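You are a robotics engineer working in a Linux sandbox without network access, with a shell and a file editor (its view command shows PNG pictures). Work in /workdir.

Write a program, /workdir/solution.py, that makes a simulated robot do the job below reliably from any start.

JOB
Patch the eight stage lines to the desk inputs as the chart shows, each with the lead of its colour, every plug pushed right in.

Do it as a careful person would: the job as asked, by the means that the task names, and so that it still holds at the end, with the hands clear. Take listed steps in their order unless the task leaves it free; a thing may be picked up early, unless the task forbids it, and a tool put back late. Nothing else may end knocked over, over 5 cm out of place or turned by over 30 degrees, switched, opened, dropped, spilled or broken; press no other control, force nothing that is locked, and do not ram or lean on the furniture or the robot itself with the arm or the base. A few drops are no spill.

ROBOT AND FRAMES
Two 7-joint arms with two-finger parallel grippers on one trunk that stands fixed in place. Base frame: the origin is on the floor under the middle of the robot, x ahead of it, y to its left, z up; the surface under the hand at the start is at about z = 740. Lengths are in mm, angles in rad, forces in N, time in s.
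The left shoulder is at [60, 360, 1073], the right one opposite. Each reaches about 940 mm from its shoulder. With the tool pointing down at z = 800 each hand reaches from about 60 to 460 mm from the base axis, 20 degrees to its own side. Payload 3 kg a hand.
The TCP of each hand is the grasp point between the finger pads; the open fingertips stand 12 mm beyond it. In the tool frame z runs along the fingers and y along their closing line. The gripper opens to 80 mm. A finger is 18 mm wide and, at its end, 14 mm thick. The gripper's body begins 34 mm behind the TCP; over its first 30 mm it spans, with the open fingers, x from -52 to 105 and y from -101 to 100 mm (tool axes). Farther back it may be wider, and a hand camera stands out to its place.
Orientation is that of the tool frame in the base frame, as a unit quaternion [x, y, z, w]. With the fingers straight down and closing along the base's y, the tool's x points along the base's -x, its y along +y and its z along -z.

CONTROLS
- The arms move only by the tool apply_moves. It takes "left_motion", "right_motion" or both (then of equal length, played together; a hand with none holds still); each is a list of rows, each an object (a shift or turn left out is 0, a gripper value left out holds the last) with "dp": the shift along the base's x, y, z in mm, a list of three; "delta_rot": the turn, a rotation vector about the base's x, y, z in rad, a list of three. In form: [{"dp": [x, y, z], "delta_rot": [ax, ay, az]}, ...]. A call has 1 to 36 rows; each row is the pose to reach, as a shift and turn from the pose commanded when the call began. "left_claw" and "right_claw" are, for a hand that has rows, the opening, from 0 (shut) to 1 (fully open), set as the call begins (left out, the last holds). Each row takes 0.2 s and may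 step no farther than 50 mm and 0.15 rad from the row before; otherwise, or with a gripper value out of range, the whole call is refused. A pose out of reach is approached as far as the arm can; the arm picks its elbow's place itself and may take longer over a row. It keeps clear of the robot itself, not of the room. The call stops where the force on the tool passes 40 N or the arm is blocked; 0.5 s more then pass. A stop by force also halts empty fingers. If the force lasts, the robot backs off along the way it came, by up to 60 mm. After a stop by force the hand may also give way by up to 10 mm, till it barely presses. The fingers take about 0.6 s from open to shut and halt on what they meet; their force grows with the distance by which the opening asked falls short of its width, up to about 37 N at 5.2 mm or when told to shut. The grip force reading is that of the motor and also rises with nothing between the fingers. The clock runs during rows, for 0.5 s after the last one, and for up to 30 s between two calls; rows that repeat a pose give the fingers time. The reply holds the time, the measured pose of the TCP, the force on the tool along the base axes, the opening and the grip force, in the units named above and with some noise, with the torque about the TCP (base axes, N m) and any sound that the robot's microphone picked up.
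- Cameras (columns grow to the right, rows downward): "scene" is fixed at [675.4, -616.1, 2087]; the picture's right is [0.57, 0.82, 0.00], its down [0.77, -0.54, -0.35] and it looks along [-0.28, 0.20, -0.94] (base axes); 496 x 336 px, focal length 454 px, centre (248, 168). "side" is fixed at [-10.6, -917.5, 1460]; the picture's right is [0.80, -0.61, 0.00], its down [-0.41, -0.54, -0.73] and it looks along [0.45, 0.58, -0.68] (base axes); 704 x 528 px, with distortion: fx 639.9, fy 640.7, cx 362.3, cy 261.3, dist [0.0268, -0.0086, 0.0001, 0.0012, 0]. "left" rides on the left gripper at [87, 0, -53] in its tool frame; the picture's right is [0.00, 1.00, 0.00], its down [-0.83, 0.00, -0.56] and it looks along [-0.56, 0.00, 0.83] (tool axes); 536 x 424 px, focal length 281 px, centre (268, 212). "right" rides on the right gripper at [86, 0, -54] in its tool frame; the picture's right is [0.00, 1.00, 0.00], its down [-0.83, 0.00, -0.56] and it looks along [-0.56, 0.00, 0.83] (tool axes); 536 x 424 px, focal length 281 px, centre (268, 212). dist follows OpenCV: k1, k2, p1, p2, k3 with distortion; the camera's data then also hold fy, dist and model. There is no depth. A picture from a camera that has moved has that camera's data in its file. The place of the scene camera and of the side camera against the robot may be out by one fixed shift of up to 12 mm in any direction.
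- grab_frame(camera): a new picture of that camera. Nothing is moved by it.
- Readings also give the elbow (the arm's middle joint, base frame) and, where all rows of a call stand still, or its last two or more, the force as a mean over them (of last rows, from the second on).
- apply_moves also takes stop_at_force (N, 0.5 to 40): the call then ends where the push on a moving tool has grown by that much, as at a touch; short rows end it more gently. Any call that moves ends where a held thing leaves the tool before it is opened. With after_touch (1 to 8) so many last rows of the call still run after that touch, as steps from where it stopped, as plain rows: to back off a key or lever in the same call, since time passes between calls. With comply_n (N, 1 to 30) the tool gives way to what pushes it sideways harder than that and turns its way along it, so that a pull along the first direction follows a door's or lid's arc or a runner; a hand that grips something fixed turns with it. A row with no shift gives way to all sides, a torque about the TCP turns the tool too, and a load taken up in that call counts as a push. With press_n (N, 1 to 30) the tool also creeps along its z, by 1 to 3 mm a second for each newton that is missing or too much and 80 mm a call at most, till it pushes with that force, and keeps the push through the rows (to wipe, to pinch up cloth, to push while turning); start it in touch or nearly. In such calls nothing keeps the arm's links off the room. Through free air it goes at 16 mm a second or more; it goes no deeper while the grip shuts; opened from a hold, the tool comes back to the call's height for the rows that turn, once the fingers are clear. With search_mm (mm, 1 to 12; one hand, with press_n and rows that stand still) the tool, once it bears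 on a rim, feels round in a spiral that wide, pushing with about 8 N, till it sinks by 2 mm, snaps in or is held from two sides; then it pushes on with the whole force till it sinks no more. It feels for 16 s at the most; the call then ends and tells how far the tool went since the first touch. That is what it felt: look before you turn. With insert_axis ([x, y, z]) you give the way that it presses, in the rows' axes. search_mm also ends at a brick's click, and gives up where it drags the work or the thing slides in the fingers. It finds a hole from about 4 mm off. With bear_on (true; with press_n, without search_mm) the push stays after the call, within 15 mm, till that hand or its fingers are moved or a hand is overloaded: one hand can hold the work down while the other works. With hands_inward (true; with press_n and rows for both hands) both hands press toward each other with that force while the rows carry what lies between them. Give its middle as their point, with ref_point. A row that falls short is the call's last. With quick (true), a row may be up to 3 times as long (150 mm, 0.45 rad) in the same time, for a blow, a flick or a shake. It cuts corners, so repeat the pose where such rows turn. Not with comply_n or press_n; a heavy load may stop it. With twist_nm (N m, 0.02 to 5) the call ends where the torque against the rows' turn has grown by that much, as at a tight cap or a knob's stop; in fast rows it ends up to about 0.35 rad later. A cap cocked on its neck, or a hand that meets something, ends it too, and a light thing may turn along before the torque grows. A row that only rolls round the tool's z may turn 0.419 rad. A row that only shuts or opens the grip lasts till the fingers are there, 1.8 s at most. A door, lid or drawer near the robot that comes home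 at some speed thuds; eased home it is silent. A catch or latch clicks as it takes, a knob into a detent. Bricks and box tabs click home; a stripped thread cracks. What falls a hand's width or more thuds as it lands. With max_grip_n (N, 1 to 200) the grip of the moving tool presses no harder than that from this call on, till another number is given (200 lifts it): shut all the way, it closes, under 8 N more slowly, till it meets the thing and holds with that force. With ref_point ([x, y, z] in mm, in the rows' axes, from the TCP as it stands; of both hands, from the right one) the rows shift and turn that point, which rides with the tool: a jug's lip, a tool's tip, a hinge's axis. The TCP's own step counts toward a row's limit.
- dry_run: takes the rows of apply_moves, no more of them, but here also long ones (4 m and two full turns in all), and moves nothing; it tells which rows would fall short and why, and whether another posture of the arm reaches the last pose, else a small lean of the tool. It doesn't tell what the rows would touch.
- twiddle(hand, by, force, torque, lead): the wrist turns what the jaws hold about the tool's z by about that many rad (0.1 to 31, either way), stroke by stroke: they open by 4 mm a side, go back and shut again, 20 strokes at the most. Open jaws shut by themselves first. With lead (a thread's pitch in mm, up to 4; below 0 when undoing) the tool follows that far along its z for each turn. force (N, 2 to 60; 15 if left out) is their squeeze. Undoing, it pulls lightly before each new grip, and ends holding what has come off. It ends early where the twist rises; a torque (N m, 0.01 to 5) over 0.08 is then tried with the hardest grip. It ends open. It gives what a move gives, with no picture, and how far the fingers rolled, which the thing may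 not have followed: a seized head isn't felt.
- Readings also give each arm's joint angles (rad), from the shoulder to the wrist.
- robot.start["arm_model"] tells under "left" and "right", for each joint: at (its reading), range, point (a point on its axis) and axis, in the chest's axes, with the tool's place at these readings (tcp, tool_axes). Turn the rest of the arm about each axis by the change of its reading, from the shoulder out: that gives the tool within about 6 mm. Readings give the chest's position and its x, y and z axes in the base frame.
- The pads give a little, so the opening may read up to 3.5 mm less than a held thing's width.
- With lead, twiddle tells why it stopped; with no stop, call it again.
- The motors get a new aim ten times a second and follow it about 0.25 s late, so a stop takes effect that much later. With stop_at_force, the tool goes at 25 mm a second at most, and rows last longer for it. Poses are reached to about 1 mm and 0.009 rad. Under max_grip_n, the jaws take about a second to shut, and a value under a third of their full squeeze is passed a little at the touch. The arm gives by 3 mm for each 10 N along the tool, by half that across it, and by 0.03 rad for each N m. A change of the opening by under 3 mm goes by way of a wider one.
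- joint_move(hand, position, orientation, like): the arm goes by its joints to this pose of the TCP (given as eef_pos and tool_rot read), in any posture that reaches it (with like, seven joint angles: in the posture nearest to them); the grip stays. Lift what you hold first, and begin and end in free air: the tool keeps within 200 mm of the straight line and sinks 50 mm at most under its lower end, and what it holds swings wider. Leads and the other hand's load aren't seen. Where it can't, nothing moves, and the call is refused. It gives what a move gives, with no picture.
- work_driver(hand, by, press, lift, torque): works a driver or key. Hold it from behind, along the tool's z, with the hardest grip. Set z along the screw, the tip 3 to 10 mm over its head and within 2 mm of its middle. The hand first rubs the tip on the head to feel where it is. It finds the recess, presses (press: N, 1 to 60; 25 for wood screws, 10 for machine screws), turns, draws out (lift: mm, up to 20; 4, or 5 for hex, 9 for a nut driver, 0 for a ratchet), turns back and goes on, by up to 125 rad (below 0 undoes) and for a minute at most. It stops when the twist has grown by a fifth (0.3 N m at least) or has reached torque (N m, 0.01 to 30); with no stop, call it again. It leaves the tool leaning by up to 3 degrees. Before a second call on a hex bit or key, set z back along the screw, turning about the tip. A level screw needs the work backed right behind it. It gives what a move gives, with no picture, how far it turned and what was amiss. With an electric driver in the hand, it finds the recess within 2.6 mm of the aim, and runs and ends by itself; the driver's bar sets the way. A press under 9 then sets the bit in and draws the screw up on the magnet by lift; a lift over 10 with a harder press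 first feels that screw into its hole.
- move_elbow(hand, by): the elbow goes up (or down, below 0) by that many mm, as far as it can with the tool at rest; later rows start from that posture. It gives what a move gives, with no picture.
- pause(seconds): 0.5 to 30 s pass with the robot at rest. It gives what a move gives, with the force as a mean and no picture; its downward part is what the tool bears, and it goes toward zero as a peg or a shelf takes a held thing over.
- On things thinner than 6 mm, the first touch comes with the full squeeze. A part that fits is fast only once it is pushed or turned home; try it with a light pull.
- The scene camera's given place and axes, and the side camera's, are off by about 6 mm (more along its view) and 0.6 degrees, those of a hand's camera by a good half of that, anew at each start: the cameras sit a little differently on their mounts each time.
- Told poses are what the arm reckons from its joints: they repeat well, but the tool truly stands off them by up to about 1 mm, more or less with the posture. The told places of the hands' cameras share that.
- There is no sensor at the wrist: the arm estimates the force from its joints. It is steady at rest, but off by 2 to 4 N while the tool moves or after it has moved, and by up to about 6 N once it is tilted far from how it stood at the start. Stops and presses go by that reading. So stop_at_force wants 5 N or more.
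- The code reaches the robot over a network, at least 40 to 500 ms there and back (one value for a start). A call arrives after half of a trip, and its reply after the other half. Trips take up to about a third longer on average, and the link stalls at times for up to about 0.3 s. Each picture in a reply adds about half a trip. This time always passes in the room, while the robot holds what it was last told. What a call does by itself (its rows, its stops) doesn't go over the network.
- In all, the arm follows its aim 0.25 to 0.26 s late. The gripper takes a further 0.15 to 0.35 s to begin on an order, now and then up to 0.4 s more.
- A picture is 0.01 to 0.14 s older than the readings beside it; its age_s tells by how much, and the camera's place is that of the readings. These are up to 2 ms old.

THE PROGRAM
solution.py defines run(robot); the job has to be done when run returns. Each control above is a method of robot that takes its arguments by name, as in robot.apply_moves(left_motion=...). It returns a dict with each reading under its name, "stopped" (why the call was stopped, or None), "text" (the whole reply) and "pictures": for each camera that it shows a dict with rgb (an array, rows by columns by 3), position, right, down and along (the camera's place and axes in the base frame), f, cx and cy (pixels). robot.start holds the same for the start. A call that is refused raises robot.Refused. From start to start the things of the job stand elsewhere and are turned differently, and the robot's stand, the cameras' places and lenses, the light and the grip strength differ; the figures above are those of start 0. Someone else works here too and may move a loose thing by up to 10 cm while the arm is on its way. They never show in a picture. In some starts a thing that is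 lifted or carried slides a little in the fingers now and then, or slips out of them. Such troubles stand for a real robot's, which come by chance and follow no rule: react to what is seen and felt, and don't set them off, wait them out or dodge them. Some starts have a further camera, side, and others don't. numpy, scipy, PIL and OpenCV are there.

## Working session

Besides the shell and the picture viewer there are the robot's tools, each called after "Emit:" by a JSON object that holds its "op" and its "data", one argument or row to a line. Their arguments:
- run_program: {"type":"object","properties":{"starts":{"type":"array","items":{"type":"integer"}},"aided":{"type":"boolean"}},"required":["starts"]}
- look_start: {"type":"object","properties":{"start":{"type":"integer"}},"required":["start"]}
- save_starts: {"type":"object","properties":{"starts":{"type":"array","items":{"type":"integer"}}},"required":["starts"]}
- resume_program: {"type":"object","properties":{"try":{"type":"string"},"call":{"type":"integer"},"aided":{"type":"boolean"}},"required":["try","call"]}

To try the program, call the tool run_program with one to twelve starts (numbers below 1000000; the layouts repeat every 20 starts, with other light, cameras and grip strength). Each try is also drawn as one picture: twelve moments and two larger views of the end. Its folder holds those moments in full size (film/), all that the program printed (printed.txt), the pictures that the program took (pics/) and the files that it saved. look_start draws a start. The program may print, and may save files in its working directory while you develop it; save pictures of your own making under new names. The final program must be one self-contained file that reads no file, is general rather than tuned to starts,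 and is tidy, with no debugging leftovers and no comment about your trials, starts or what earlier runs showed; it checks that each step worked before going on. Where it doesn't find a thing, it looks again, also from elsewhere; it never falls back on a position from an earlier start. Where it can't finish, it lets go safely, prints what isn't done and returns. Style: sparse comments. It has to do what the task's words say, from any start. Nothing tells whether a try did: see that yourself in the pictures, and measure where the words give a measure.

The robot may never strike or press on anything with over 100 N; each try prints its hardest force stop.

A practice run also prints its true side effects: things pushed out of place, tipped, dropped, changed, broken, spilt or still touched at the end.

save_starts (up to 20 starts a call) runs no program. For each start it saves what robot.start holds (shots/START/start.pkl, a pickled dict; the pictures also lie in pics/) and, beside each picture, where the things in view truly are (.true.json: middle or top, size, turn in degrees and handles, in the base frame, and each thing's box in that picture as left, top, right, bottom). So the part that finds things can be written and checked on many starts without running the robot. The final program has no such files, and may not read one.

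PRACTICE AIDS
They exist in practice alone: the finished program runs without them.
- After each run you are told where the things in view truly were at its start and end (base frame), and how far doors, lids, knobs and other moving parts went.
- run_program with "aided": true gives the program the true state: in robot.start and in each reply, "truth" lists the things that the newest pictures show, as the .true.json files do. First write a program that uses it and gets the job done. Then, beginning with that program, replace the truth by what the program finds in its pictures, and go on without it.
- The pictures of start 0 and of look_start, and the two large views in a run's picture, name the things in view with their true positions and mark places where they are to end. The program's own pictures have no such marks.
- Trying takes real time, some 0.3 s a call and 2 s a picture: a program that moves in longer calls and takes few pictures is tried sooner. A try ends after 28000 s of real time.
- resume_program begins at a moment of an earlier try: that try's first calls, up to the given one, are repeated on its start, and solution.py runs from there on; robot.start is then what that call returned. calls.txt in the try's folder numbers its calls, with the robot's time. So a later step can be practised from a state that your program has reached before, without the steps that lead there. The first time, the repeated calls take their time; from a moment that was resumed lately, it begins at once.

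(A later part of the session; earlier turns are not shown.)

```bash
cd /workdir; cat src/d_job.py
```

```text
LANE_X = -125.0
CARRY_Z, CLEAR_Z, CROSS_Z = 360.0, 170.0, 145.0
LIGHT_GRIP, FULL_GRIP = 12, 200
NEAR_YAW, FAR_YAW = -30, 75
TRAIL_X, WALL_AHEAD, LAY_YAW = -125.0, 40, 0
WORST_GRIP = 9.0
LOOSE = 4.0
LEADS = 8

Grip = namedtuple('Grip', 'cost pos rot yaw tilt roll skew back opening')


class Trouble(Exception):
    """A step did not work."""


class OutOfReach(Trouble):
    """A loose plug cannot be taken from where it is."""


def toward_camera(yaw):
    return -np.array([np.cos(np.radians(yaw)), np.sin(np.radians(yaw)), 0.0])


class Job:
    """Places are in the box's frame; a station is (place, yaw, tilt)."""

    def __init__(self, robot):
        self.robot = robot
        self.hand = Hand(robot, 'right')
        self.mount = np.zeros(6)
        self.box = self.desk = self.chart = self.lettering = None
        self.last_seen = {colour: [] for colour in PALETTE}
        self.seated = {}
        self.missed = []
        self.carrying = False

    def note(self, *what):
        pass

    # Moving

    def here(self):
        return self.box.local(self.hand.pos)

    def station(self):
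        x, y, z = self.hand.rot[:, 0] @ self.box.axes
        return self.here(), (np.degrees(np.arctan2(-y, -x)) + 135) % 360 - 135, np.degrees(np.arcsin(z))

    def pose(self, place, yaw, tilt=0.0):
        return eased(self.box.world(place), self.box.tool(yaw, tilt))

    def route(self, *stations):
        """Poses from here through the stations, turning the wrist by way of the yaws between."""
        poses, last = [], np.r_[self.station()]
        for station in stations:
            goal = np.r_[tuple(station)]
            count = int(np.ceil(max(np.linalg.norm((goal - last)[:3]) / 140, abs(goal[3] - last[3]) / 24, 1)))
            poses += [self.pose(p[:3], p[3], p[4]) for p in np.linspace(last, goal, count + 1)[1:]]
            last = goal
        return poses

    def move(self, *poses, **options):
        if not self.hand.go(*poses, **options):
            raise Trouble('the arm did not get there')

    def creep(self, *stations, limit=8):
        """Go slowly; False where something holds the hand back."""
        return self.hand.go(*self.route(*stations), stop_at_force=limit)

    def fly(self, goal, yaw, tilt=0.0, **options):
        """Take the empty hand to a station by way of a level above the leads."""
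        if self.here()[2] < CLEAR_Z - 15:
            self.rise()
        over = np.r_[goal[:2], max(goal[2], CLEAR_Z)]
        self.move(*self.route((over, yaw, tilt)), **options)
        if goal[2] < over[2] and not self.creep((goal, yaw, tilt), limit=14):
            raise Trouble('the hand met something on its way down')

    def rise(self):
        """Lift the empty hand; where a lead has caught on it, sink, step aside and turn to shed it."""
        (x, y, _), yaw, _ = self.station()
        for ahead, swing, limit in ((0, 0, 6), (45, 0, 6), (0, 45, 6), (-35, 0, 6), (30, -45, 6), (10, 0, 25)):
            if ahead or swing:
                self.note('snag', self.look(), [], self.here())
                aside = [x, y, max(self.here()[2] - 25, 62)] + ahead * toward_camera(yaw)
                self.creep((aside, np.clip(yaw + swing, -95, 190), np.clip(ahead / 3, -10, 15)), limit=7)
            place, now, tilt = self.station()
            if self.creep((np.r_[place[:2], max(place[2], CLEAR_Z)], now, tilt), limit=limit):
                return

    def unwind(self):
        """Bring the elbow back over the shoulder if the arm has wound itself round."""
        if abs(self.hand.read('joint angles')[2]) > 1.2:
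            self.fly([-70, np.clip(self.here()[1], -100, 100), 280], 0)
            bearing = float(np.arctan2(*(self.hand.pos - SHOULDER)[1::-1]))
            self.hand.swing_to(self.hand.pos, self.hand.rot, [bearing / 2, -0.4, bearing / 2, 2.5, 0.0, 1.0, bearing])

    # Seeing

    def look(self):
        return View(self.hand.picture(), self.mount)

    def survey(self):
        """Find the box and the leads, calibrate the hand camera and read the chart."""
        Hand(self.robot, 'left').go(([330, 560, 1130], tool(0)))
        for y in (-280, -140, -420, -280):
            self.hand.go(([410, y, 1100], tool(0)))
            view = self.look()
            score, self.box = find_box(view, [500, y])
            if score > 0.5 and self.measure(view):
                break
        else:
            raise Trouble('the patch box is not in sight')
        for place, tilt in (([0, 0, 205], -22), ([-30, 40, 230], -18), ([20, -40, 190], -28), ([-40, 0, 260], -10)):
            self.fly(place, 0, tilt)
            self.chart = read_chart(self.look())
            if self.chart:
                return
        raise Trouble('the chart cannot be read')

    def measure(self, first_view):
        views = [first_view]
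        for station in (([20, 0, 110], 0, 15), ([0, 60, 110], -60, 0), ([10, 230, 170], 0, 20),
                        ([0, 90, 95], 90, 0), ([0, -70, 95], 90, 0), ([10, -230, 170], 0, 20)):
            self.move(*self.route(station), opening=80)
            views.append(self.look())
        mount, box, error = calibrate(views, self.box)
        self.note('survey', error, mount, box.origin)
        if error > 0.8:
            return False
        self.mount, self.box, self.desk = mount, box, box
        self.lettering = panel_lettering(views, box)
        for colour in PALETTE:
            found = [p for view, y in ((views[3], 240), (views[6], -240))
                     for p in self.plugs_in([view], colour, [-20, y, BOARD], 220)]
            self.last_seen[colour] = sorted(found, key=lambda p: -p.score)[:2]
        return True

    def box_in(self, view):
        """The box as this view shows it; if it has been shifted, that is its place from now on."""
        shown = panel_print(view, self.box)[1].mean()
        if shown < 0.45:
            return self.box
        like, box = match_panel(view, self.box, self.lettering, 7, np.arange(-2.5, 2.6, 0.5))
        if like < 0.2 and shown > 0.75:
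            like, box = match_panel(view, self.box, self.lettering, 130, np.arange(-40, 41, 2))
        self.note('    box', round(shown, 2), round(like, 2), self.box.local(box.origin), round(box.yaw - self.box.yaw, 2))
        if like < 0.3:
            return self.box
        if np.linalg.norm(box.world(JACKS) - self.box.world(JACKS), axis=1).max() > 4:
            self.box = box
            self.note('BOX MOVED', self.desk.local(box.origin), box.yaw - self.desk.yaw)
        return box

    def clearance(self, points, others=()):
        """Least distance from points to the box, the plugs in it, the chart and some loose plugs."""
        x, y, z = self.desk.local(points).T
        gap = np.maximum((CHART_FOOT - x) * np.cos(CHART_LEAN) + (z - BOARD) * np.sin(CHART_LEAN), np.abs(y) - CHART_END)
        x, y, z = self.box.local(points).T
        gap = np.minimum(gap, np.max([np.abs(x) - BOX_SIDE, np.abs(y) - BOX_END, z + 1], 0))
        for jack in self.seated:
            beside = np.hypot(x - JACKS[jack, 0], y - JACKS[jack, 1]) - BARREL_R
            gap = np.minimum(gap, np.maximum(beside, z - (BOOT_END - SHAFT_END)))
        for plug in others:
            s = np.clip((points - plug.tip) @ plug.axis, 0, BOOT_END)
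            radius = np.where((s > SHAFT_END - 4) & (s < BARREL_END + 4), BARREL_R, SHAFT_R)
            gap = np.minimum(gap, np.linalg.norm(points - plug.at(s), axis=1) - radius)
        return gap.min()

    def plugs_in(self, views, colour, around, half, **options):
        """Loose plugs of a colour that the views show, best first."""
        good = []
        for plug in find_plugs(views, self.box.world(around), half, colour, **options):
            feat, brighter = barrel_colour(views[-1], plug)
            shade = {'white': brighter > 0.3, 'grey': brighter < 0.42}.get(colour, True)
            in_sight = self.clearance(np.linspace(plug.middle, views[-1].pos, 80)) > 1
            if plug.score > 0.42 and colour_misfit(feat, colour) < 1 and shade and in_sight:
                good.append(plug)
        return good

    def misses(self, plug):
        return sum(np.linalg.norm(plug.middle - spot) < 12 for spot in self.missed)

    def find_lead(self, colour):
        """The plug of a loose lead that is the easier to take, and the view that shows it."""
        spots = [(LANE_X, 150), (LANE_X, -100), (0, 250), (0, -250), (40, 0), (LANE_X, 330), (LANE_X, -300)]
        if self.last_seen[colour]:
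            spots.insert(0, self.box.local(np.mean([p.middle for p in self.last_seen[colour]], 0))[:2])
        for x, y in spots:
            self.fly([np.clip(x + 40, -90, 40), y, CLEAR_Z], 0, 25, opening=80)
            view = self.look()
            self.box_in(view)
            found = (self.plugs_in([view], colour, [x, y, BOARD], 240)
                     or self.plugs_in([view], colour, [x, y, BOARD], 240, slopes=(0.25, 0.5))
                     or [p for p in self.plugs_in([view], colour, [0, 0, 0], BOX_END) if self.over_box(self.box.local(p.middle))])
            found = [p for p in found if self.misses(p) < 2][:2]
            self.note('lead', view, found)
            if found:
                self.last_seen[colour] = found
                return min(found, key=lambda p: self.grips(p)[0].cost + 6 * self.misses(p) - 8 * p.score
                           + abs(self.box.local(p.middle)[0]) / 100), view
        raise Trouble('the lead is not in sight')

    def find_partner(self, colour, anchor):
        """The loose plug of a lead whose other plug is in the anchor jack, and the view that shows it."""
        def merit(plug):
            place = self.box.local(plug.middle)
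            within = 30 < np.linalg.norm((place - JACKS[anchor])[:2]) < 280 and place[0] > BOARD_EDGE - 38
            return within * (plug.score - 0.25 * (place[0] > -BOX_SIDE) - 0.1 * self.misses(plug))

        y = JACKS[anchor, 1]
        for place, yaw in (([-90, y + 110, CLEAR_Z], 0), ([-90, y - 60, CLEAR_Z], 0), ([-110, y + 120, CLEAR_Z], 90),
                           ([60, y, CLEAR_Z + 30], 0)):
            self.fly(place, yaw, 25, opening=80)
            view = self.look()
            self.box_in(view)
            for level in (BOARD, 0):
                found = self.plugs_in([view], colour, [place[0] - 35, y, level], 300, slopes=(0.05, 0.4, 0.8), count=10)
                found = [p for p in found if merit(p) > 0.3]
                self.note('partner', view, found)
                if found:
                    return max(found, key=merit), view
        raise OutOfReach('the second plug is not in sight')

    def inspect(self, jacks, enough):
        """How far the plug in each of these jacks stands out of it; None where no view shows it."""
        views, lifts = [], {}
        for jack in jacks:
            for yaw in (0, -45, 45, 90, -85, 140, None):
                evidence, lift = standing_out(views, self.box.world(JACKS[jack]), self.seated[jack])
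                if evidence > enough * (2 if lift > LOOSE else 1) or yaw is None:
                    break
                self.fly(JACKS[jack] + 85 * toward_camera(yaw) + CLEAR_Z * UP, yaw, 5, opening=80)
                views.append(self.look())
                self.box_in(views[-1])
                self.note('inspect', views[-1], [])
            lifts[jack] = lift if evidence else None
            self.note('    stands', JACK_NAMES[jack], round(evidence, 2), lift)
        return lifts

    # Handling

    @staticmethod
    def over_box(place, margin=0):
        return abs(place[0]) < BOX_SIDE + margin and abs(place[1]) < BOX_END + margin

    def grips(self, plug, others=()):
        """Ways to grip a plug with the camera on the cable's side, best first."""
        axis = plug.axis @ self.box.axes
        heading = np.degrees(np.arctan2(-axis[1], -axis[0]))
        slope = np.degrees(np.arcsin(axis[2]))
        ground = 0.0 if self.over_box(self.box.local(plug.middle)) else BOARD
        grips = []
        for skew, droop, roll in product((0, -15, 15, -30, 30), (0, -6, 12, 26, 42), (0, -4, 4, -8, 8, -14, 14, -21, 21)):
            yaw, tilt = (heading + skew + 125) % 360 - 125, min(slope, 30) - droop
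            rot = self.box.tool(yaw, tilt, roll)
            aim = plug.at(GRIP_AT) - rot[:, 2] * (PAD_DEPTH - 1.5)
            for opening in (42, 26, 21) if not skew else (46,):
                fingers = FINGER_POINTS[opening] @ rot.T
                x, _, z = self.desk.local(aim + fingers).T
                least = max(ground + 0.8 - (z + BOARD_THICKNESS * (x < BOARD_EDGE)).min(), 0)
                for back in (least, least + 1.2, least + 2.5):
                    pos = aim - rot[:, 2] * back
                    body = pos + HAND_POINTS @ rot.T
                    room = min(self.clearance(body), self.box.local(body)[:, 2].min() - BOARD - 8)
                    cost = (3 * max(1.5 - room, 0) + 2 * max(3 - self.clearance(pos + fingers, others), 0)
                            + max(back - 1.5, 0) ** 2 * 0.35 + max(218 - wrist_room(pos - 20 * rot[:, 2], rot), 0) / 5
                            + abs(skew) / 14 + 0.6 * (skew > 0) + abs(droop) / 14 + abs(roll) / 10
                            + max(42 - opening, 0) / 25 + max(yaw - 170, -100 - yaw, 0) / 12)
                    grips.append(Grip(cost, pos, rot, yaw, tilt, roll, skew, back, opening))
                    if room > 1.5:
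                        break
            if grips[0].cost < 0.1:
                break
        return sorted(grips, key=lambda g: g.cost)

    def pick(self, plug, first_view):
        """Grip a plug lightly, after a close look at it."""
        colour, place = plug.colour, self.box.local(plug.middle)
        self.missed.append(plug.middle)
        grip = self.grips(plug)[0]
        self.fly(self.box.local(grip.pos) + 110 * UP, grip.yaw, max(grip.tilt, 0), opening=42)
        view = self.look()
        around = np.r_[place[:2], 0 if self.over_box(place) else BOARD]
        for views in ([first_view, view], [view]):
            near = self.plugs_in(views, colour, around, 60, slopes=(0.03, 0.25, 0.5, 0.8),
                                 lifts=(-8, 0, 8, 16) if len(views) > 1 else (0,))
            near = [p for p in near if np.linalg.norm((p.middle - plug.middle)[:2]) < 22 and p.axis @ plug.axis > 0.5]
            if near:
                break
        self.note('pick', view, near)
        if not near:
            raise Trouble('the plug is not where it was seen')
        plug = near[0]
        others = [p for p in find_plugs([view], self.box.world(around), 70)
                  if p.score > 0.52 and np.linalg.norm((p.middle - plug.middle)[:2]) > 14]
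        yaw = self.station()[1]
        for grip in [g for g in self.grips(plug, others) if g.cost < WORST_GRIP and abs(g.yaw - yaw) < 65][:15]:
            way = [eased(grip.pos + 90 * UP, grip.rot), eased(grip.pos - 50 * grip.rot[:, 2], grip.rot),
                   (grip.pos - 20 * grip.rot[:, 2], grip.rot), (grip.pos, grip.rot)]
            if self.hand.can_reach(*way):
                break
        else:
            self.note('no grip', self.grips(plug, others)[0])
            raise OutOfReach('the plug lies where the hand cannot grip it')
        self.note('grip', round(grip.cost, 1), self.box.local(grip.pos), np.array(grip[3:]), len(others))
        self.hand.go(*way, opening=grip.opening, stop_at_force=12)
        if np.linalg.norm(self.hand.measured()[0] - grip.pos) > 4:
            raise OutOfReach('the hand met something above the plug')
        self.hand.go(opening=0, max_grip_n=LIGHT_GRIP)
        self.check_hold()
        self.carrying = True
        self.missed.clear()

    def check_hold(self):
        if not 11 < self.hand.read('gripper_width') < 16:
            raise Trouble('no plug between the fingers')

    def wall_spot(self, colour):
        """Where along the box's near wall this lead's plugs are swung upright."""
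        return min(JACKS[self.chart[colour][1], 1] + WALL_AHEAD, 132)

    def in_lane(self, colour):
        """For the other loose leads that lie in the lane ahead of this one's spot: (nearest y, colour)."""
        points = [(self.box.local(plug.at(s)), other) for other, plugs in self.last_seen.items() if other != colour
                  for plug in plugs for s in (0, BOOT_END)]
        return sorted((y, other) for (x, y, _), other in points if x < LANE_X + 35 and y > self.wall_spot(colour) - 70)

    def lay_out(self, colour):
        """Lift the whole lead, and trail its other plug along the lane before the box."""
        y = self.wall_spot(colour)
        land = max(min([y + 290, 400] + [ahead - 45 for ahead, _ in self.in_lane(colour)]), y + 140)
        (x0, y0, _), yaw, _ = self.station()
        self.last_seen[colour] = []
        self.move(*self.route(([x0, y0, CARRY_Z], yaw, 0)), step=35)
        self.move(*self.route(([LANE_X, y0, CARRY_Z], yaw, 0), ([TRAIL_X, land, CARRY_Z], LAY_YAW, 0)), hold=2)
        self.check_hold()
        self.note('hanging')
        arc = [([TRAIL_X, land + (y - land) * t, z], LAY_YAW, 0) for t, z in ((0.1, 265), (0.35, 225), (0.7, 150), (0.93, 95))]
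        self.move(*self.route(*arc), step=30)
        self.check_hold()
        self.note('laid')

    def bring_round(self, y):
        """Lift a lead's second plug high enough for the hand to turn clear of the cable, and turn it."""
        (x0, y0, _), yaw, tilt = self.station()
        top = np.array([LANE_X - 10, np.clip(y0, y - 90, y + 75), 155])
        if not self.hand.shift(30 * UP, stop_at_force=8):
            raise Trouble('the lead is caught')
        for higher, swing in ((0, 10), (25, 45), (0, -35)):
            if (self.creep((top + higher * UP, np.clip(yaw + swing, -95, 200), tilt))
                    and self.creep(([top[0], (top[1] + y) / 2, 140 + higher], 0.25 * yaw, 28), ([top[0], y, 100], 0, 36))):
                return self.check_hold()
            self.note('snag', self.look(), [], self.here())
            self.check_hold()
            self.creep(([(x0 + top[0]) / 2, top[1], 80], yaw, tilt), limit=12)
        raise Trouble('the lead is caught')

    def upright(self, y):
        """Swing the plug upright in the fingers, with its tip against the box's near wall."""
        tip = np.array([-BOX_SIDE - SHAFT_R, y, -16.0])
        poses = []
        for t in (0, 0, 0.15, 0.3, 0.45, 0.6, 0.75, 0.88, 1):
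            lean, rot = np.radians(50 - 48.5 * t), self.box.tool(0, 40 - 44 * t)
            pad = tip + GRIP_AT * np.array([-np.sin(lean), 0, np.cos(lean)]) - [0 if poses else 14, 0, 0]
            poses.append((self.box.world(pad) - PAD_DEPTH * rot[:, 2], rot))
        self.move(*self.route((self.box.local(poses[0][0]) + [-8, 0, 40], 0, 36)), poses[0], stop_at_force=10)
        self.check_hold()
        self.note('at wall')
        self.move(*poses[1:], hold=1, stop_at_force=14)
        self.note('upright')
        self.hand.shift(self.box.axes @ [-6, 0, 0], hold=3, opening=0, max_grip_n=FULL_GRIP)
        self.check_hold()

    def look_at_held(self):
        """One picture, as a view in the tool's frame and as a view of the room."""
        self.check_hold()
        picture = self.hand.picture()
        return View({**picture, **self.hand.camera}, self.mount), View(picture, self.mount)

    def insert(self, colour, jack, tethered):
        yaw = NEAR_YAW if JACKS[jack, 0] < 0 else FAR_YAW
        level = CROSS_Z if tethered else 80
        (x0, y0, _), yaw0, _ = self.station()
        held = [self.look_at_held()[0]]
        for station in (([x0, y0 if tethered else JACKS[jack, 1], level], yaw0, 0), (JACKS[jack] + level * UP, yaw, 0)):
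            if not self.creep(station):
                raise Trouble('the lead is caught')
        for _ in range(2):
            if self.creep((JACKS[jack] + 84 * UP, yaw, 0), limit=12):
                break
        reach = None
        self.hand.heard('snap')
        for attempt in range(4):
            in_hand, view = self.look_at_held()
            plug = held_plug(held + [in_hand], colour, reach)
            self.note('held', in_hand, [plug], plug.tip, round(np.degrees(plug.axis[0]), 1))
            if plug.score < 0.2 or not 46 < plug.tip[2] < 78:
                raise Trouble('the plug does not stand right in the fingers')
            rot = self.box.tool(yaw)
            rot = turn(np.cross(rot @ plug.axis, UP)) @ rot
            mouth = self.box_in(view).world(JACKS[jack]) - rot @ plug.tip
            self.hand.go((mouth + 7 * UP, rot), hold=1, stop_at_force=14)
            self.hand.go((mouth - 12 * UP, rot), stop_at_force=10)
            depth = mouth[2] - self.hand.measured()[0][2]
            self.note('entered', round(depth, 1))
            if depth < 8.5 and attempt >= 2:
                self.hand.go(hold=2, press_n=18, search_mm=5, insert_axis=[0, 0, -1])
                depth, mouth[:2] = mouth[2] - self.hand.pos[2] - max(depth, 0), self.hand.pos[:2]
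            if depth >= 8.5:
                return self.push_home(mouth, rot, colour, jack)
            reach, held = plug.tip[2] - depth if -4 < depth and attempt < 2 else None, []
            self.move((mouth + 16 * UP, rot))
        raise Trouble('the plug does not find its jack')

    def push_home(self, mouth, rot, colour, jack):
        for push in (37, 41, 45):
            blocked = not self.hand.go((mouth - push * UP, rot), step=4, hold=1, stop_at_force=30)
            snapped = self.hand.heard('snap')
            if snapped or blocked:
                break
        travel = mouth - self.hand.measured()[0]
        self.note('pushed', snapped, -travel @ rot, self.hand.read('force'))
        if not snapped and travel[2] < 25:
            raise Trouble('the plug does not go in')
        self.seated[jack] = colour
        self.release()

    def release(self):
        """Let go of a seated plug, and lift the hand out from among the leads."""
        pos, rot = np.r_[self.hand.pos[:2], self.hand.measured()[0][2]], self.hand.rot
        self.carrying = False
        self.hand.go((pos, rot), opening=20, hold=3)
        self.hand.go((pos + 28 * UP, rot), (pos + 45 * UP + 12 * rot[:, 0], rot), stop_at_force=8)
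        self.rise()

    def take_seated(self, jack, lift=0.0):
        """Grip the plug in a jack; False, with the hand clear again, if there is none."""
        self.fly(JACKS[jack] + 80 * UP, 90, opening=26)
        self.hand.go(self.pose(JACKS[jack] + (GRIP_AT + 4 - SHAFT_END + lift) * UP, 90), stop_at_force=20)
        self.hand.go(opening=0, max_grip_n=FULL_GRIP)
        if 11 < self.hand.read('gripper_width') < 23:
            return True
        self.release()
        return False

    def press_home(self, jack, lift):
        self.note('PRESS', JACK_NAMES[jack], lift)
        if self.take_seated(jack, lift):
            self.hand.shift(-(lift + 9) * UP, stop_at_force=24)
            self.release()
        else:
            del self.seated[jack]

    def pull_out(self, jack):
        self.note('PULL', JACK_NAMES[jack])
        there = self.take_seated(jack)
        del self.seated[jack]
        if not there:
            raise Trouble('the jack is empty')
        self.carrying = True
        place = self.here()
        self.hand.go(*self.route(*[(place + z * UP, yaw, 0) for z, yaw in ((8, 70), (18, 100), (30, 75), (45, 90))]), hold=3)
        self.hand.heard('pop')
        self.check_hold()
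        place, yaw, _ = self.station()
        if not self.creep((place + 90 * UP, yaw, 0), ([LANE_X, place[1], 260], yaw, 0)):
            raise Trouble('the lead is caught')

    def let_go(self):
        """Put down in the lane whatever is held, and lift the hand clear."""
        (x, y, z), yaw, _ = self.station()
        if self.carrying and self.hand.read('gripper_width') > 2 and z > 15:
            level = max(z, 120) if self.over_box([x, y], 15) else z
            spot = [LANE_X, np.clip(y + 50, -130, 250)]
            for station in (([x, y, level], yaw, 0), (spot + [level], yaw, 0), (spot + [20], np.clip(yaw, 0, 100), 0)):
                self.creep(station, limit=12)
        self.carrying = False
        self.hand.go(opening=26, hold=4)
        self.rise()

    # The job

    def secure(self, jacks, enough):
        """Look at these plugs, and press in again those that stand out; the jacks that stay in doubt."""
        for attempt in range(3):
            lifts = self.inspect(jacks, enough)
            jacks = [jack for jack, lift in lifts.items() if (lift is None and not attempt) or (lift or 0) > LOOSE]
            if attempt < 2:
                for jack in jacks:
                    self.press_home(jack, lifts[jack] or 0.0)
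                jacks = [jack for jack in jacks if jack in self.seated]
        return jacks

    def done(self, colour):
        return all(jack in self.seated for jack in self.chart[colour])

    def plug_one(self, colour, afresh):
        """Put the lead's next plug in; afresh, take out the one that is in and lay the lead out again."""
        far, near = self.chart[colour]
        anchor = next((jack for jack in (near, far) if jack in self.seated), None)
        tethered = anchor is not None and not afresh
        self.unwind()
        if tethered:
            self.pick(*self.find_partner(colour, anchor))
            self.bring_round(self.wall_spot(colour))
        elif anchor is None:
            self.pick(*self.find_lead(colour))
            self.lay_out(colour)
        else:
            self.pull_out(anchor)
            self.lay_out(colour)
        if tethered or anchor is None:
            self.upright(self.wall_spot(colour))
        jack = far if tethered and anchor == near else near
        self.insert(colour, jack, tethered)
        self.note('in', JACK_NAMES[jack])
        self.unwind()
        self.secure(list(self.seated) if self.hand.heard('pop') else [jack], 0.3)

    def patch(self, colour):
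        stuck = 0
        for _ in range(7):
            if self.done(colour):
                return
            try:
                self.plug_one(colour, afresh=stuck >= 2)
                stuck = 0
            except (Trouble, self.robot.Refused) as trouble:
                self.note('TROUBLE', self.look(), [], trouble)
                stuck = stuck % 2 + (0 if self.carrying else 2 if isinstance(trouble, OutOfReach) else 1)
                self.let_go()
                if self.hand.heard('pop'):
                    self.secure(list(self.seated), 0.3)

    def next_colour(self, todo):
        """From right to left, but first a lead that lies where that one is to be laid out."""
        colour = max(todo, key=lambda c: self.chart[c][1])
        return next((other for y, other in self.in_lane(colour) if other in todo and y < JACKS[self.chart[colour][1], 1] + 240), colour)

    def work(self):
        """Patch all leads; returns the jacks whose plugs may not be right in."""
        self.survey()
        doubtful = []
        for _ in range(3):
            todo = [colour for colour in PALETTE if not self.done(colour)]
            while todo and len(self.seated) < 2 * LEADS:
                colour = self.next_colour(todo)
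                todo.remove(colour)
                self.note('=====', colour)
                self.missed.clear()
                self.patch(colour)
            self.note('===== inspection')
            doubtful = self.secure(sorted(self.seated), 0.7)
            if all(map(self.done, PALETTE)) or ONCE:
                break
        self.note('end', self.look(), [])
        self.fly([-60, 0, 280], 0, opening=80)
        return doubtful


ONCE = True


def run(robot):
    job = Job(robot)
    try:
        for jack in job.work():
            print(f'Not done: the plug in jack {JACK_NAMES[jack]} may not be right in.')
    except (Trouble, robot.Refused) as trouble:
        print(f'Gave up: {trouble}.')
        if job.chart:
            job.let_go()
    left = [colour for colour in PALETTE if not (job.chart and job.done(colour))]
    print(f'Not done: the {", ".join(left)} lead.' if left else 'All eight leads are patched.')
```

Emit:
{"op": "run_program", "data": {
  "starts": [0,3,13,16],
  "aided": true
}}

```text
start 0: the program ran to its end; ended at 614 s after 280 calls; force stops 0; side effects: none; picture: runs/017_start0/film.png
truly, at the start (base frame, mm): red patch lead middle [325.0, -631.0, 752.0]; red plug middle [306.0, -534.0, 756.0], turned 0.0 degrees; red plug middle [344.0, -534.0, 756.0], turned -180.0 degrees; orange patch lead middle [481.0, 4.0, 752.0]; orange plug middle [462.0, -92.0, 756.0], turned -179.0 degrees; orange plug middle [500.0, -92.0, 756.0], turned -1.0 degrees; green patch lead middle [560.0, -631.0, 752.0]; green plug middle [540.0, -534.0, 756.0], turned -2.0 degrees; green plug middle [578.0, -534.0, 756.0], turned -1.0 degrees; purple patch lead middle [404.0, -631.0, 752.0]; purple plug middle [384.0, -534.0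, 756.0], turned -180.0 degrees; purple plug middle [422.0, -534.0, 756.0], turned 0.0 degrees; blue patch lead middle [559.0, 4.0, 752.0]; blue plug middle [540.0, -92.0, 756.0], turned 0.0 degrees; blue plug middle [578.0, -92.0, 756.0], turned -180.0 degrees; yellow patch lead middle [325.0, 5.0, 752.0]
truly, at the end (base frame, mm): red patch lead middle [325.0, -631.0, 752.0]; red plug middle [306.0, -534.0, 756.0], turned 0.0 degrees; red plug middle [344.0, -534.0, 756.0], turned -180.0 degrees; orange patch lead middle [481.0, 4.0, 752.0]; orange plug middle [462.0, -92.0, 756.0], turned -171.0 degrees; orange plug middle [500.0, -92.0, 756.0], turned -1.0 degrees; green patch lead middle [560.0, -631.0, 752.0]; green plug middle [540.0, -534.0, 756.0], turned 180.0 degrees; green plug middle [578.0, -534.0, 756.0], turned 0.0 degrees; purple patch lead middle [404.0, -631.0, 752.0]; purple plug middle [384.0, -534.0, 756.0], turned 180.0 degrees; purple plug middle [422.0, -534.0, 756.0], turned 0.0 degrees; blue patch lead middle [449.0, -355.0, 869.0]; blue plug middle [434.0, -398.0, 803.0], turned -84.0 degrees; blue plug middle [490.0, -330.0, 803.0], turned 177.0 degrees; yellow patch lead middle [484.0, -343.0, 857.0]
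Not done: the red, orange, green, purple, grey lead.
real 1641

start 3: the program ran to its end; ended at 505 s after 243 calls; force stops 0; side effects: none; picture: runs/017_start3/film.png
truly, at the start (base frame, mm): red patch lead middle [323.0, -488.0, 752.0]; red plug middle [304.0, -391.0, 756.0], turned 0.0 degrees; red plug middle [342.0, -391.0, 756.0], turned -180.0 degrees; orange patch lead middle [478.0, 148.0, 752.0]; orange plug middle [460.0, 51.0, 756.0], turned -179.0 degrees; orange plug middle [498.0, 51.0, 756.0], turned -1.0 degrees; green patch lead middle [557.0, -488.0, 752.0]; green plug middle [538.0, -391.0, 756.0], turned -2.0 degrees; green plug middle [576.0, -391.0, 756.0], turned -1.0 degrees; purple patch lead middle [402.0, -488.0, 752.0]; purple plug middle [382.0, -391.0, 756.0], turned -180.0 degrees; purple plug middle [420.0, -391.0, 756.0], turned 0.0 degrees; blue patch lead middle [557.0, 147.0, 752.0]; blue plug middle [538.0, 51.0, 756.0], turned 0.0 degrees; blue plug middle [576.0, 51.0, 756.0], turned -180.0 degrees; yellow patch lead middle [322.0, 148.0, 752.0]
truly, at the end (base frame, mm): red patch lead middle [323.0, -488.0, 752.0]; red plug middle [304.0, -391.0, 756.0], turned 0.0 degrees; red plug middle [342.0, -391.0, 756.0], turned -180.0 degrees; orange patch lead middle [478.0, 148.0, 752.0]; orange plug middle [460.0, 51.0, 756.0], turned -179.0 degrees; orange plug middle [498.0, 51.0, 756.0], turned -179.0 degrees; green patch lead middle [557.0, -488.0, 752.0]; green plug middle [538.0, -391.0, 756.0], turned 0.0 degrees; green plug middle [576.0, -391.0, 756.0], turned 0.0 degrees; purple patch lead middle [402.0, -488.0, 752.0]; purple plug middle [382.0, -391.0, 756.0], turned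 180.0 degrees; purple plug middle [420.0, -391.0, 756.0], turned 0.0 degrees; blue patch lead middle [430.0, -203.0, 863.0]; blue plug middle [432.0, -255.0, 803.0], turned -44.0 degrees; blue plug middle [488.0, -187.0, 803.0], turned 119.0 degrees; yellow patch lead middle [492.0, -187.0, 863.0]
Not done: the red, orange, green, purple, grey lead.
real 1387

start 13: the program ran to its end; ended at 622 s after 270 calls; force stops 1, the hardest at 40 N; side effects: none; picture: runs/017_start13/film.png
truly, at the start (base frame, mm): red patch lead middle [424.0, -590.0, 752.0]; red plug middle [406.0, -493.0, 756.0], turned 0.0 degrees; red plug middle [444.0, -493.0, 756.0], turned -180.0 degrees; orange patch lead middle [580.0, 46.0, 752.0]; orange plug middle [562.0, -51.0, 756.0], turned -179.0 degrees; orange plug middle [600.0, -51.0, 756.0], turned -1.0 degrees; green patch lead middle [659.0, -590.0, 752.0]; green plug middle [640.0, -493.0, 756.0], turned -2.0 degrees; green plug middle [678.0, -493.0, 756.0], turned -1.0 degrees; purple patch lead middle [503.0, -590.0, 752.0]; purple plug middle [484.0, -493.0, 756.0], turned -180.0 degrees; purple plug middle [522.0, -493.0, 756.0], turned 0.0 degrees; blue patch lead middle [659.0, 45.0, 752.0]; blue plug middle [640.0, -51.0, 756.0], turned 0.0 degrees; blue plug middle [678.0, -51.0, 756.0], turned -180.0 degrees; yellow patch lead middle [424.0, 46.0, 752.0]
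truly, at the end (base frame, mm): red patch lead middle [424.0, -590.0, 752.0]; red plug middle [406.0, -493.0, 756.0], turned 0.0 degrees; red plug middle [444.0, -493.0, 756.0], turned -180.0 degrees; orange patch lead middle [580.0, 46.0, 752.0]; orange plug middle [562.0, -51.0, 756.0], turned -3.0 degrees; orange plug middle [600.0, -51.0, 756.0], turned -1.0 degrees; green patch lead middle [659.0, -590.0, 752.0]; green plug middle [640.0, -493.0, 756.0], turned 1.0 degrees; green plug middle [678.0, -493.0, 756.0], turned 1.0 degrees; purple patch lead middle [503.0, -590.0, 752.0]; purple plug middle [484.0, -493.0, 756.0], turned 180.0 degrees; purple plug middle [522.0, -493.0, 756.0], turned 0.0 degrees; blue patch lead middle [535.0, -303.0, 860.0]; blue plug middle [534.0, -357.0, 803.0], turned -82.0 degrees; blue plug middle [590.0, -289.0, 803.0], turned 119.0 degrees; yellow patch lead middle [592.0, -296.0, 849.0]
Not done: the red, orange, green, purple, grey lead.
real 1576

start 16: the program ran to its end; ended at 517 s after 246 calls; force stops 0; side effects: none; picture: runs/017_start16/film.png
truly, at the start (base frame, mm): red patch lead middle [373.0, -685.0, 752.0]; red plug middle [355.0, -588.0, 756.0], turned 0.0 degrees; red plug middle [393.0, -588.0, 756.0], turned -180.0 degrees; orange patch lead middle [530.0, -50.0, 752.0]; orange plug middle [512.0, -146.0, 756.0], turned -179.0 degrees; orange plug middle [550.0, -146.0, 756.0], turned -1.0 degrees; green patch lead middle [608.0, -685.0, 752.0]; green plug middle [589.0, -588.0, 756.0], turned -2.0 degrees; green plug middle [627.0, -588.0, 756.0], turned -1.0 degrees; purple patch lead middle [452.0, -685.0, 752.0]; purple plug middle [433.0, -588.0, 756.0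], turned 180.0 degrees; purple plug middle [471.0, -588.0, 756.0], turned 0.0 degrees; blue patch lead middle [609.0, -50.0, 752.0]; blue plug middle [590.0, -146.0, 756.0], turned 0.0 degrees; blue plug middle [628.0, -146.0, 756.0], turned 180.0 degrees; yellow patch lead middle [374.0, -49.0, 752.0]
truly, at the end (base frame, mm): red patch lead middle [373.0, -685.0, 752.0]; red plug middle [355.0, -588.0, 756.0], turned 0.0 degrees; red plug middle [393.0, -588.0, 756.0], turned 179.0 degrees; orange patch lead middle [530.0, -50.0, 752.0]; orange plug middle [512.0, -146.0, 756.0], turned -10.0 degrees; orange plug middle [550.0, -146.0, 756.0], turned -179.0 degrees; green patch lead middle [608.0, -685.0, 752.0]; green plug middle [589.0, -588.0, 756.0], turned 0.0 degrees; green plug middle [627.0, -588.0, 756.0], turned 2.0 degrees; purple patch lead middle [452.0, -685.0, 752.0]; purple plug middle [433.0, -588.0, 756.0], turned 0.0 degrees; purple plug middle [471.0, -588.0, 756.0], turned 1.0 degrees; blue patch lead middle [485.0, -402.0, 868.0]; blue plug middle [483.0, -452.0, 804.0], turned -67.0 degrees; blue plug middle [539.0, -384.0, 803.0], turned 119.0 degrees; yellow patch lead middle [541.0, -384.0, 859.0]
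Not done: the red, orange, green, purple, grey lead.
real 1410
```

```bash
cd /workdir; cat src/a_head.py src/c_hand.py
```

```text
"""Patch the stage lines to the desk inputs as the chart shows.

The right arm picks each plug off the board, swings it upright between the
fingers against the wall of the patch box, measures it in the hand camera and
presses it into its jack. Lengths are in mm.
"""
from collections import namedtuple
from itertools import product

import cv2
import numpy as np
from scipy.optimize import least_squares, linear_sum_assignment
from scipy.spatial.transform import Rotation

UP = np.array([0.0, 0.0, 1.0])

# The patch box in its own frame: x from the desk row to the stage row, z = 0 at the jacks' rims.
PANEL_Z = 797.5
BOARD = -48.5
BOX_SIDE, BOX_END = 74.0, 149.0
BOARD_EDGE, BOARD_THICKNESS = -183.0, 8.0
CHART_FOOT, CHART_END, CHART_LEAN = 148.0, 190.0, np.radians(25)
PITCH, RING_R = 34.0, 9.0
JACKS = np.array([[x, (3.5 - k) * PITCH, 0.0] for x in (28.0, -28.0) for k in range(8)])
JACK_NAMES = 'ABCDEFGH12345678'

# A plug, measured from its tip.
SHAFT_R, BARREL_R = 3.175, 7.0
SHAFT_END, COLLAR_END, BARREL_END, BOOT_END = 30.0, 35.0, 64.0, 72.0
SHAFT_RINGS = (7.8, 13.8)
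GRIP_AT = 56.5
PAD_DEPTH = 6.0

PALETTE = {
    'red': (200, 42, 36), 'orange': (228, 112, 38), 'yellow': (222, 175, 35), 'green': (48, 142, 62),
    'blue': (40, 80, 178), 'purple': (118, 60, 160), 'white': (222, 220, 214), 'grey': (135, 135, 133),
}


def unit(v):
    v = np.asarray(v, float)
    return v / np.maximum(np.linalg.norm(v, axis=-1, keepdims=True), 1e-9)


def turn(vec):
    return Rotation.from_rotvec(vec).as_matrix()


def turn_between(a, b):
    return Rotation.from_matrix(b @ a.T).as_rotvec()


def tool(yaw, tilt=0.0, roll=0.0):
    """Tool axes (degrees). Yaw 0 has the camera toward the robot; tilt raises the camera."""
    yaw, tilt, roll = np.radians([yaw, tilt, roll])
    return turn([0, 0, yaw]) @ turn([0, tilt, 0]) @ turn([roll, 0, 0]) @ np.diag([-1.0, 1.0, -1.0])


def opponent(rgb):
    """Log brightness and two log colour differences, which shadows hardly change."""
    lg = np.log(np.asarray(rgb, np.float32) + 14.0)
    r, g, b = lg[..., 0], lg[..., 1], lg[..., 2]
    return np.stack([(r + g + b) / 3, r - g, (r + g) / 2 - b], -1)


class View:
    """A picture with its camera's place, corrected by the error of the camera's mount."""

    def __init__(self, pic, mount=None):
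        self.rgb = np.ascontiguousarray(pic['rgb'])
        self.f = float(pic['f'])
        self.centre = np.array([pic['cx'], pic['cy']], float) - 0.5
        self.told_pos = np.array(pic['position'], float)
        self.told_axes = np.column_stack([pic['right'], pic['down'], pic['along']]).astype(float)
        self.feat = cv2.GaussianBlur(opponent(self.rgb), (0, 0), 0.7)
        self.remount(np.zeros(6) if mount is None else mount)

    def remount(self, mount):
        self.pos = self.told_pos + self.told_axes @ mount[:3]
        self.axes = self.told_axes @ turn(mount[3:])

    def project(self, points):
        c = (np.asarray(points, float) - self.pos) @ self.axes
        return self.centre + self.f * c[..., :2] / np.maximum(c[..., 2:], 1.0)

    def inside(self, points, margin=2):
        uv = self.project(points)
        size = np.array(self.rgb.shape[1::-1])
        return np.all((uv >= margin) & (uv < size - margin), -1)

    def sample(self, points, image=None):
        image = self.feat if image is None else image
        uv = self.project(points).astype(np.float32)
        flat = uv.reshape(uv.shape[0], -1, 2)
        out = cv2.remap(image, flat, None, cv2.INTER_LINEAR, borderMode=cv2.BORDER_REPLICATE)
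        return out.reshape(uv.shape[:-1] + image.shape[2:])


def plane_grid(centre, half, step):
    """Points of a level square; rows run along x, columns along y."""
    t = np.arange(-half, half + step / 2, step)
    x, y = np.meshgrid(t, t, indexing='ij')
    return np.asarray(centre, float) + np.stack([x, y, 0 * x], -1)


class Box:
    def __init__(self, origin, yaw):
        self.origin, self.yaw = np.array(origin, float), float(yaw)
        self.axes = turn([0, 0, np.radians(yaw)])

    def world(self, p):
        return self.origin + np.asarray(p, float) @ self.axes.T

    def local(self, p):
        return (np.asarray(p, float) - self.origin) @ self.axes

    def tool(self, yaw, tilt=0.0, roll=0.0):
        return tool(self.yaw + yaw, tilt, roll)


def find_box(view, around):
    """Best match of two rows of bright rings on a dark panel; returns (score up to 1, box)."""
    step = 2.0
    grid = plane_grid([around[0], around[1], PANEL_Z], 480, step)
    light = view.sample(grid)[..., 0]
    r = np.linalg.norm(plane_grid([0, 0, 0], 18, step), axis=-1)
    disc, halo = (r > 3) & (r < RING_R), (r > RING_R + 2) & (r < RING_R + 6)
    rings = cv2.filter2D(light, -1, (disc / disc.sum() - halo / halo.sum()).astype(np.float32))
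    rings = np.clip(rings / 0.45, -1, 1) * view.inside(grid)
    gaps = np.vstack([JACKS + [0, PITCH / 2, 0], JACKS[[7, 15]] - [0, PITCH / 2, 0], JACKS[:8] * [0.3, 1, 1]])
    pad = 80
    rings = np.pad(rings, pad).astype(np.float32)
    bright = np.maximum(rings, 0)
    n = len(grid)
    best = (-1.0, None)
    for yaw in np.arange(-45, 46, 1.5):
        score = np.zeros((n, n), np.float32)
        for points, image, sign in ((JACKS, rings, 1), (gaps, bright, -1)):
            for i, j, _ in np.rint(points @ turn([0, 0, np.radians(yaw)]).T / step).astype(int) + pad:
                score += image[i:i + n, j:j + n] * np.float32(sign / len(points))
        i = np.unravel_index(np.argmax(score), score.shape)
        if score[i] > best[0]:
            best = (float(score[i]), Box(grid[i], yaw))
    return best


def ring_centre(view, guess, reach):
    """Centre of the jack's ring within `reach` of the guess, on the guess's level, or None."""
    step = 0.5
    grid = plane_grid(guess, reach + RING_R + 3, step)
    if not view.inside(guess, 12):
        return None
    light = view.sample(grid)[..., 0]
    r = np.linalg.norm(plane_grid([0, 0, 0], RING_R + 3, step), axis=-1)
    on, off = (r > 5) & (r < RING_R - 0.5), (r > RING_R + 0.5) & (r < RING_R + 3)
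    score = cv2.filter2D(light, -1, (on / on.sum() - off / off.sum()).astype(np.float32))
    score[np.linalg.norm(grid - guess, axis=-1) > reach] = -1
    centre = grid[np.unravel_index(np.argmax(score), score.shape)]
    angle = np.linspace(0, 2 * np.pi, 36, endpoint=False)
    rays = np.stack([np.cos(angle), np.sin(angle), 0 * angle], -1)
    radii = np.arange(RING_R - 2.5, RING_R + 2.6, 0.2)
    points = centre + rays[:, None] * radii[:, None]
    profile = np.exp(view.sample(points)[..., 0])
    fall = np.maximum(profile[:, :-1] - profile[:, 1:], 0) ** 2
    edge = fall @ (radii[:-1] + 0.1) / (fall.sum(1) + 1e-9)
    good = (profile[:, :4].mean(1) > 1.25 * profile[:, -4:].mean(1)) & view.inside(points[:, -1])
    design = np.column_stack([rays[:, :2], np.ones(len(rays))])
    for limit in (0.9, 0.5, 0.4):
        if good.sum() < 24:
            return None
        fit = np.linalg.lstsq(design[good], edge[good], rcond=None)[0]
        good &= np.abs(design @ fit - edge) < limit
    if good.sum() < 24 or abs(fit[2] - RING_R) > 0.9:
        return None
    return centre + [fit[0], fit[1], 0.0]


def calibrate(views, box):
    """Fit the camera's mount and the box to the rings in several views; returns (mount, box, error)."""
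    x = np.r_[np.zeros(6), box.origin, box.yaw]
    for reach in (12.0, 4.0, 2.5):
        jacks = Box(x[6:9], x[9]).world(JACKS)
        sights = []
        for view in views:
            view.remount(x[:6])
            found = [(k, ring_centre(view, jack, reach)) for k, jack in enumerate(jacks)]
            found = [(k, c) for k, c in found if c is not None]
            if len(found) >= 4:
                sights.append((view, [k for k, _ in found], view.project([c for _, c in found])))
        if len(sights) < 3:
            return np.zeros(6), box, np.inf

        def errors(x):
            jacks = Box(x[6:9], x[9]).world(JACKS)
            out = [x[:3] / 15, x[3:6] / 0.03]
            for view, index, uv in sights:
                view.remount(x[:6])
                out.append((view.project(jacks[index]) - uv).ravel())
            return np.concatenate(out)

        fit = least_squares(errors, x, loss='soft_l1', f_scale=0.7, x_scale=[1, 1, 1, .01, .01, .01, 1, 1, 1, .3])
        x = fit.x
    for view in views:
        view.remount(x[:6])
    return x[:6], Box(x[6:9], x[9]), float(np.sqrt(np.mean(fit.fun[6:] ** 2)))


def panel_print(view, box, margin=0):
    """The lettering and rings of the box's panel as seen from above, 1 mm a pixel, and where it is in view."""
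    x, y = np.mgrid[6 - BOX_SIDE - margin:BOX_SIDE + margin - 5, 6 - BOX_END - margin:BOX_END + margin - 5]
    grid = box.world(np.stack([x, y, 0 * x - 1], -1))
    light = np.ascontiguousarray(view.sample(grid)[..., 0])
    detail = cv2.GaussianBlur(light, (0, 0), 0.7) - cv2.GaussianBlur(light, (0, 0), 3.0)
    seen = view.inside(grid, 4).astype(np.float32)
    return np.clip(detail, -0.25, 0.25) * seen, seen


def panel_lettering(views, box):
    """The panel's print as the views agree on it, without the jacks."""
    prints = np.ma.stack([np.ma.masked_array(image, seen == 0) for image, seen in (panel_print(v, box) for v in views)])
    x, y = np.mgrid[6 - BOX_SIDE:BOX_SIDE - 5, 6 - BOX_END:BOX_END - 5]
    apart = np.hypot(x[..., None] - JACKS[:, 0], y[..., None] - JACKS[:, 1]).min(-1)
    return (np.ma.median(prints, 0).filled(0) * (apart > RING_R + 5)).astype(np.float32)


def match_panel(view, box, template, margin, yaws):
    """Where the panel's print lies best, near the box's last place; returns (likeness up to 1, box)."""
    def summit(a, b, c):
        return 0.5 * (a - c) / min(a - 2 * b + c, -1e-9)

    found = []
    for yaw in yaws:
        turned = Box(box.origin, box.yaw + yaw)
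        image, seen = panel_print(view, turned, margin)
        shown = np.maximum(cv2.matchTemplate(seen, template ** 2, cv2.TM_CCORR), 0.25 * (template ** 2).sum())
        like = cv2.matchTemplate(image, template, cv2.TM_CCORR) / shown
        i, j = np.add(np.unravel_index(np.argmax(like[1:-1, 1:-1]), np.subtract(like.shape, 2)), 1)
        shift = np.clip([summit(*like[i - 1:i + 2, j]), summit(*like[i, j - 1:j + 2])], -1, 1) + [i, j] - margin
        found.append(np.r_[like[i, j], turned.world([*shift, 0]), turned.yaw])
    found = np.array(found)
    k = 1 + np.argmax(found[1:-1, 0])
    at = k + np.clip(summit(*found[k - 1:k + 2, 0]), -1, 1)
    best = [np.interp(at, np.arange(len(found)), column) for column in found.T]
    return best[0], Box(best[1:4], best[4])

class Hand:
    """One arm, with the pose that it was last told to take."""

    def __init__(self, robot, side):
        self.robot, self.side = robot, side
        self.reply = robot.start
        self.sounds = ''
        self.pos, self.rot = self.measured()
        camera = robot.start['pictures'].get(side) or self.picture()
        self.camera = {name: np.array(camera[name]) @ self.rot for name in ('right', 'down', 'along')}
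        self.camera['position'] = (camera['position'] - self.pos) @ self.rot

    def read(self, name):
        return self.reply[f'{self.side}_{name}']

    def measured(self):
        return np.array(self.read('eef_pos'), float), Rotation.from_quat(self.read('tool_rot')).as_matrix()

    def steps(self, poses, step):
        out, (pos, rot) = [], (self.pos, self.rot)
        for goal, goal_rot in poses:
            shift, swing = np.asarray(goal, float) - pos, turn_between(rot, goal_rot)
            count = int(np.ceil(max(np.linalg.norm(shift) / step, np.linalg.norm(swing) / 0.145, 1e-6)))
            out += [(pos + shift * k / count, turn(swing * k / count) @ rot) for k in range(1, count + 1)]
            pos, rot = out[-1]
        return out

    def rows(self, poses):
        rows = [{'dp': (p - self.pos).tolist(), 'delta_rot': turn_between(self.rot, r).tolist()} for p, r in poses]
        return {f'{self.side}_motion': rows}

    def can_reach(self, *poses):
        return 'fall short' not in self.robot.dry_run(**self.rows(poses))['text']

    def go(self, *poses, step=48.0, hold=0, opening=None, **options):
        """Move through the poses; False if the hand was stopped or stayed far from the last one."""
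        todo = self.steps(poses or [(self.pos, self.rot)], step)
        todo += todo[-1:] * hold
        if opening is not None:
            options[f'{self.side}_claw'] = opening / 80
        for first in range(0, len(todo), 36):
            part = todo[first:first + 36]
            self.reply = self.robot.apply_moves(**self.rows(part), **options)
            self.sounds += self.reply['text'].partition('heard')[2]
            self.pos, self.rot = part[-1]
            pos, rot = self.measured()
            off, loaded = np.linalg.norm(pos - self.pos), np.linalg.norm(self.read('force')) > 5
            failed = self.reply['stopped'] or off > 12 or np.linalg.norm(turn_between(rot, self.rot)) > 0.15
            if failed or 'press_n' in options or 'out of reach' in self.reply['text'] or (off > 3 and not loaded):
                self.pos, self.rot = pos, rot
            if failed:
                return False
        return True

    def heard(self, sound):
        """Whether there was such a sound since this was last asked."""
        there = sound in self.sounds
        self.sounds = self.sounds.replace(sound, '')
        return there

    def shift(self, by, **options):
        return self.go((self.pos + by, self.rot), **options)

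    def swing_to(self, pos, rot, like):
        try:
            self.reply = self.robot.joint_move(hand=self.side, position=list(map(float, pos)), like=like,
                                               orientation=Rotation.from_matrix(rot).as_quat().tolist())
        except self.robot.Refused:
            return
        self.pos, self.rot = self.measured()

    def picture(self):
        return self.robot.grab_frame(camera=self.side)['pictures'][self.side]


def block_points(x, y, z):
    axes = [np.linspace(a, b, int(np.ceil(abs(b - a) / 11)) + 1) for a, b in (x, y, z)]
    return np.stack(np.meshgrid(*axes), -1).reshape(-1, 3)


HAND_POINTS = np.vstack([block_points((-32, 32), (-101, 101), (-34, -58)),
                         block_points((-52, -32), (-17, 17), (-34, -70)),
                         block_points((68, 105), (-18, 18), (-36, -70))])
SHOULDER = np.array([60.0, -360.0, 1073.0])


def finger_points(opening):
    inner = opening / 2
    one = np.vstack([block_points((-9, 9), (inner, inner + 14), (-9, 12)),
                     block_points((-10, 10), (inner + 10, inner + 26), (-22, -34))])
    return np.vstack([one, one * [1, -1, 1]])


FINGER_POINTS = {opening: finger_points(opening) for opening in (21, 26, 42, 46)}


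def wrist_room(pos, rot):
    """Distance from the shoulder to the wrist; the elbow folds no further than to about 215."""
    arm = pos - 210 * rot[:, 2] - SHOULDER
    along = arm @ rot[:, 2]
    return np.hypot(along, np.sqrt(max(arm @ arm - along ** 2, 0)) - 88)


def eased(pos, rot):
    """The pose, with the wrist leaned away from the shoulder where the arm would be folded up."""
    axis = np.cross(UP, unit((pos - SHOULDER) * [1, 1, 0]))
    for lean in np.radians(np.arange(0, 31, 2.0)):
        leaned = turn(axis * lean) @ rot
        if wrist_room(pos, leaned) > 226:
            break
    return pos, leaned
```

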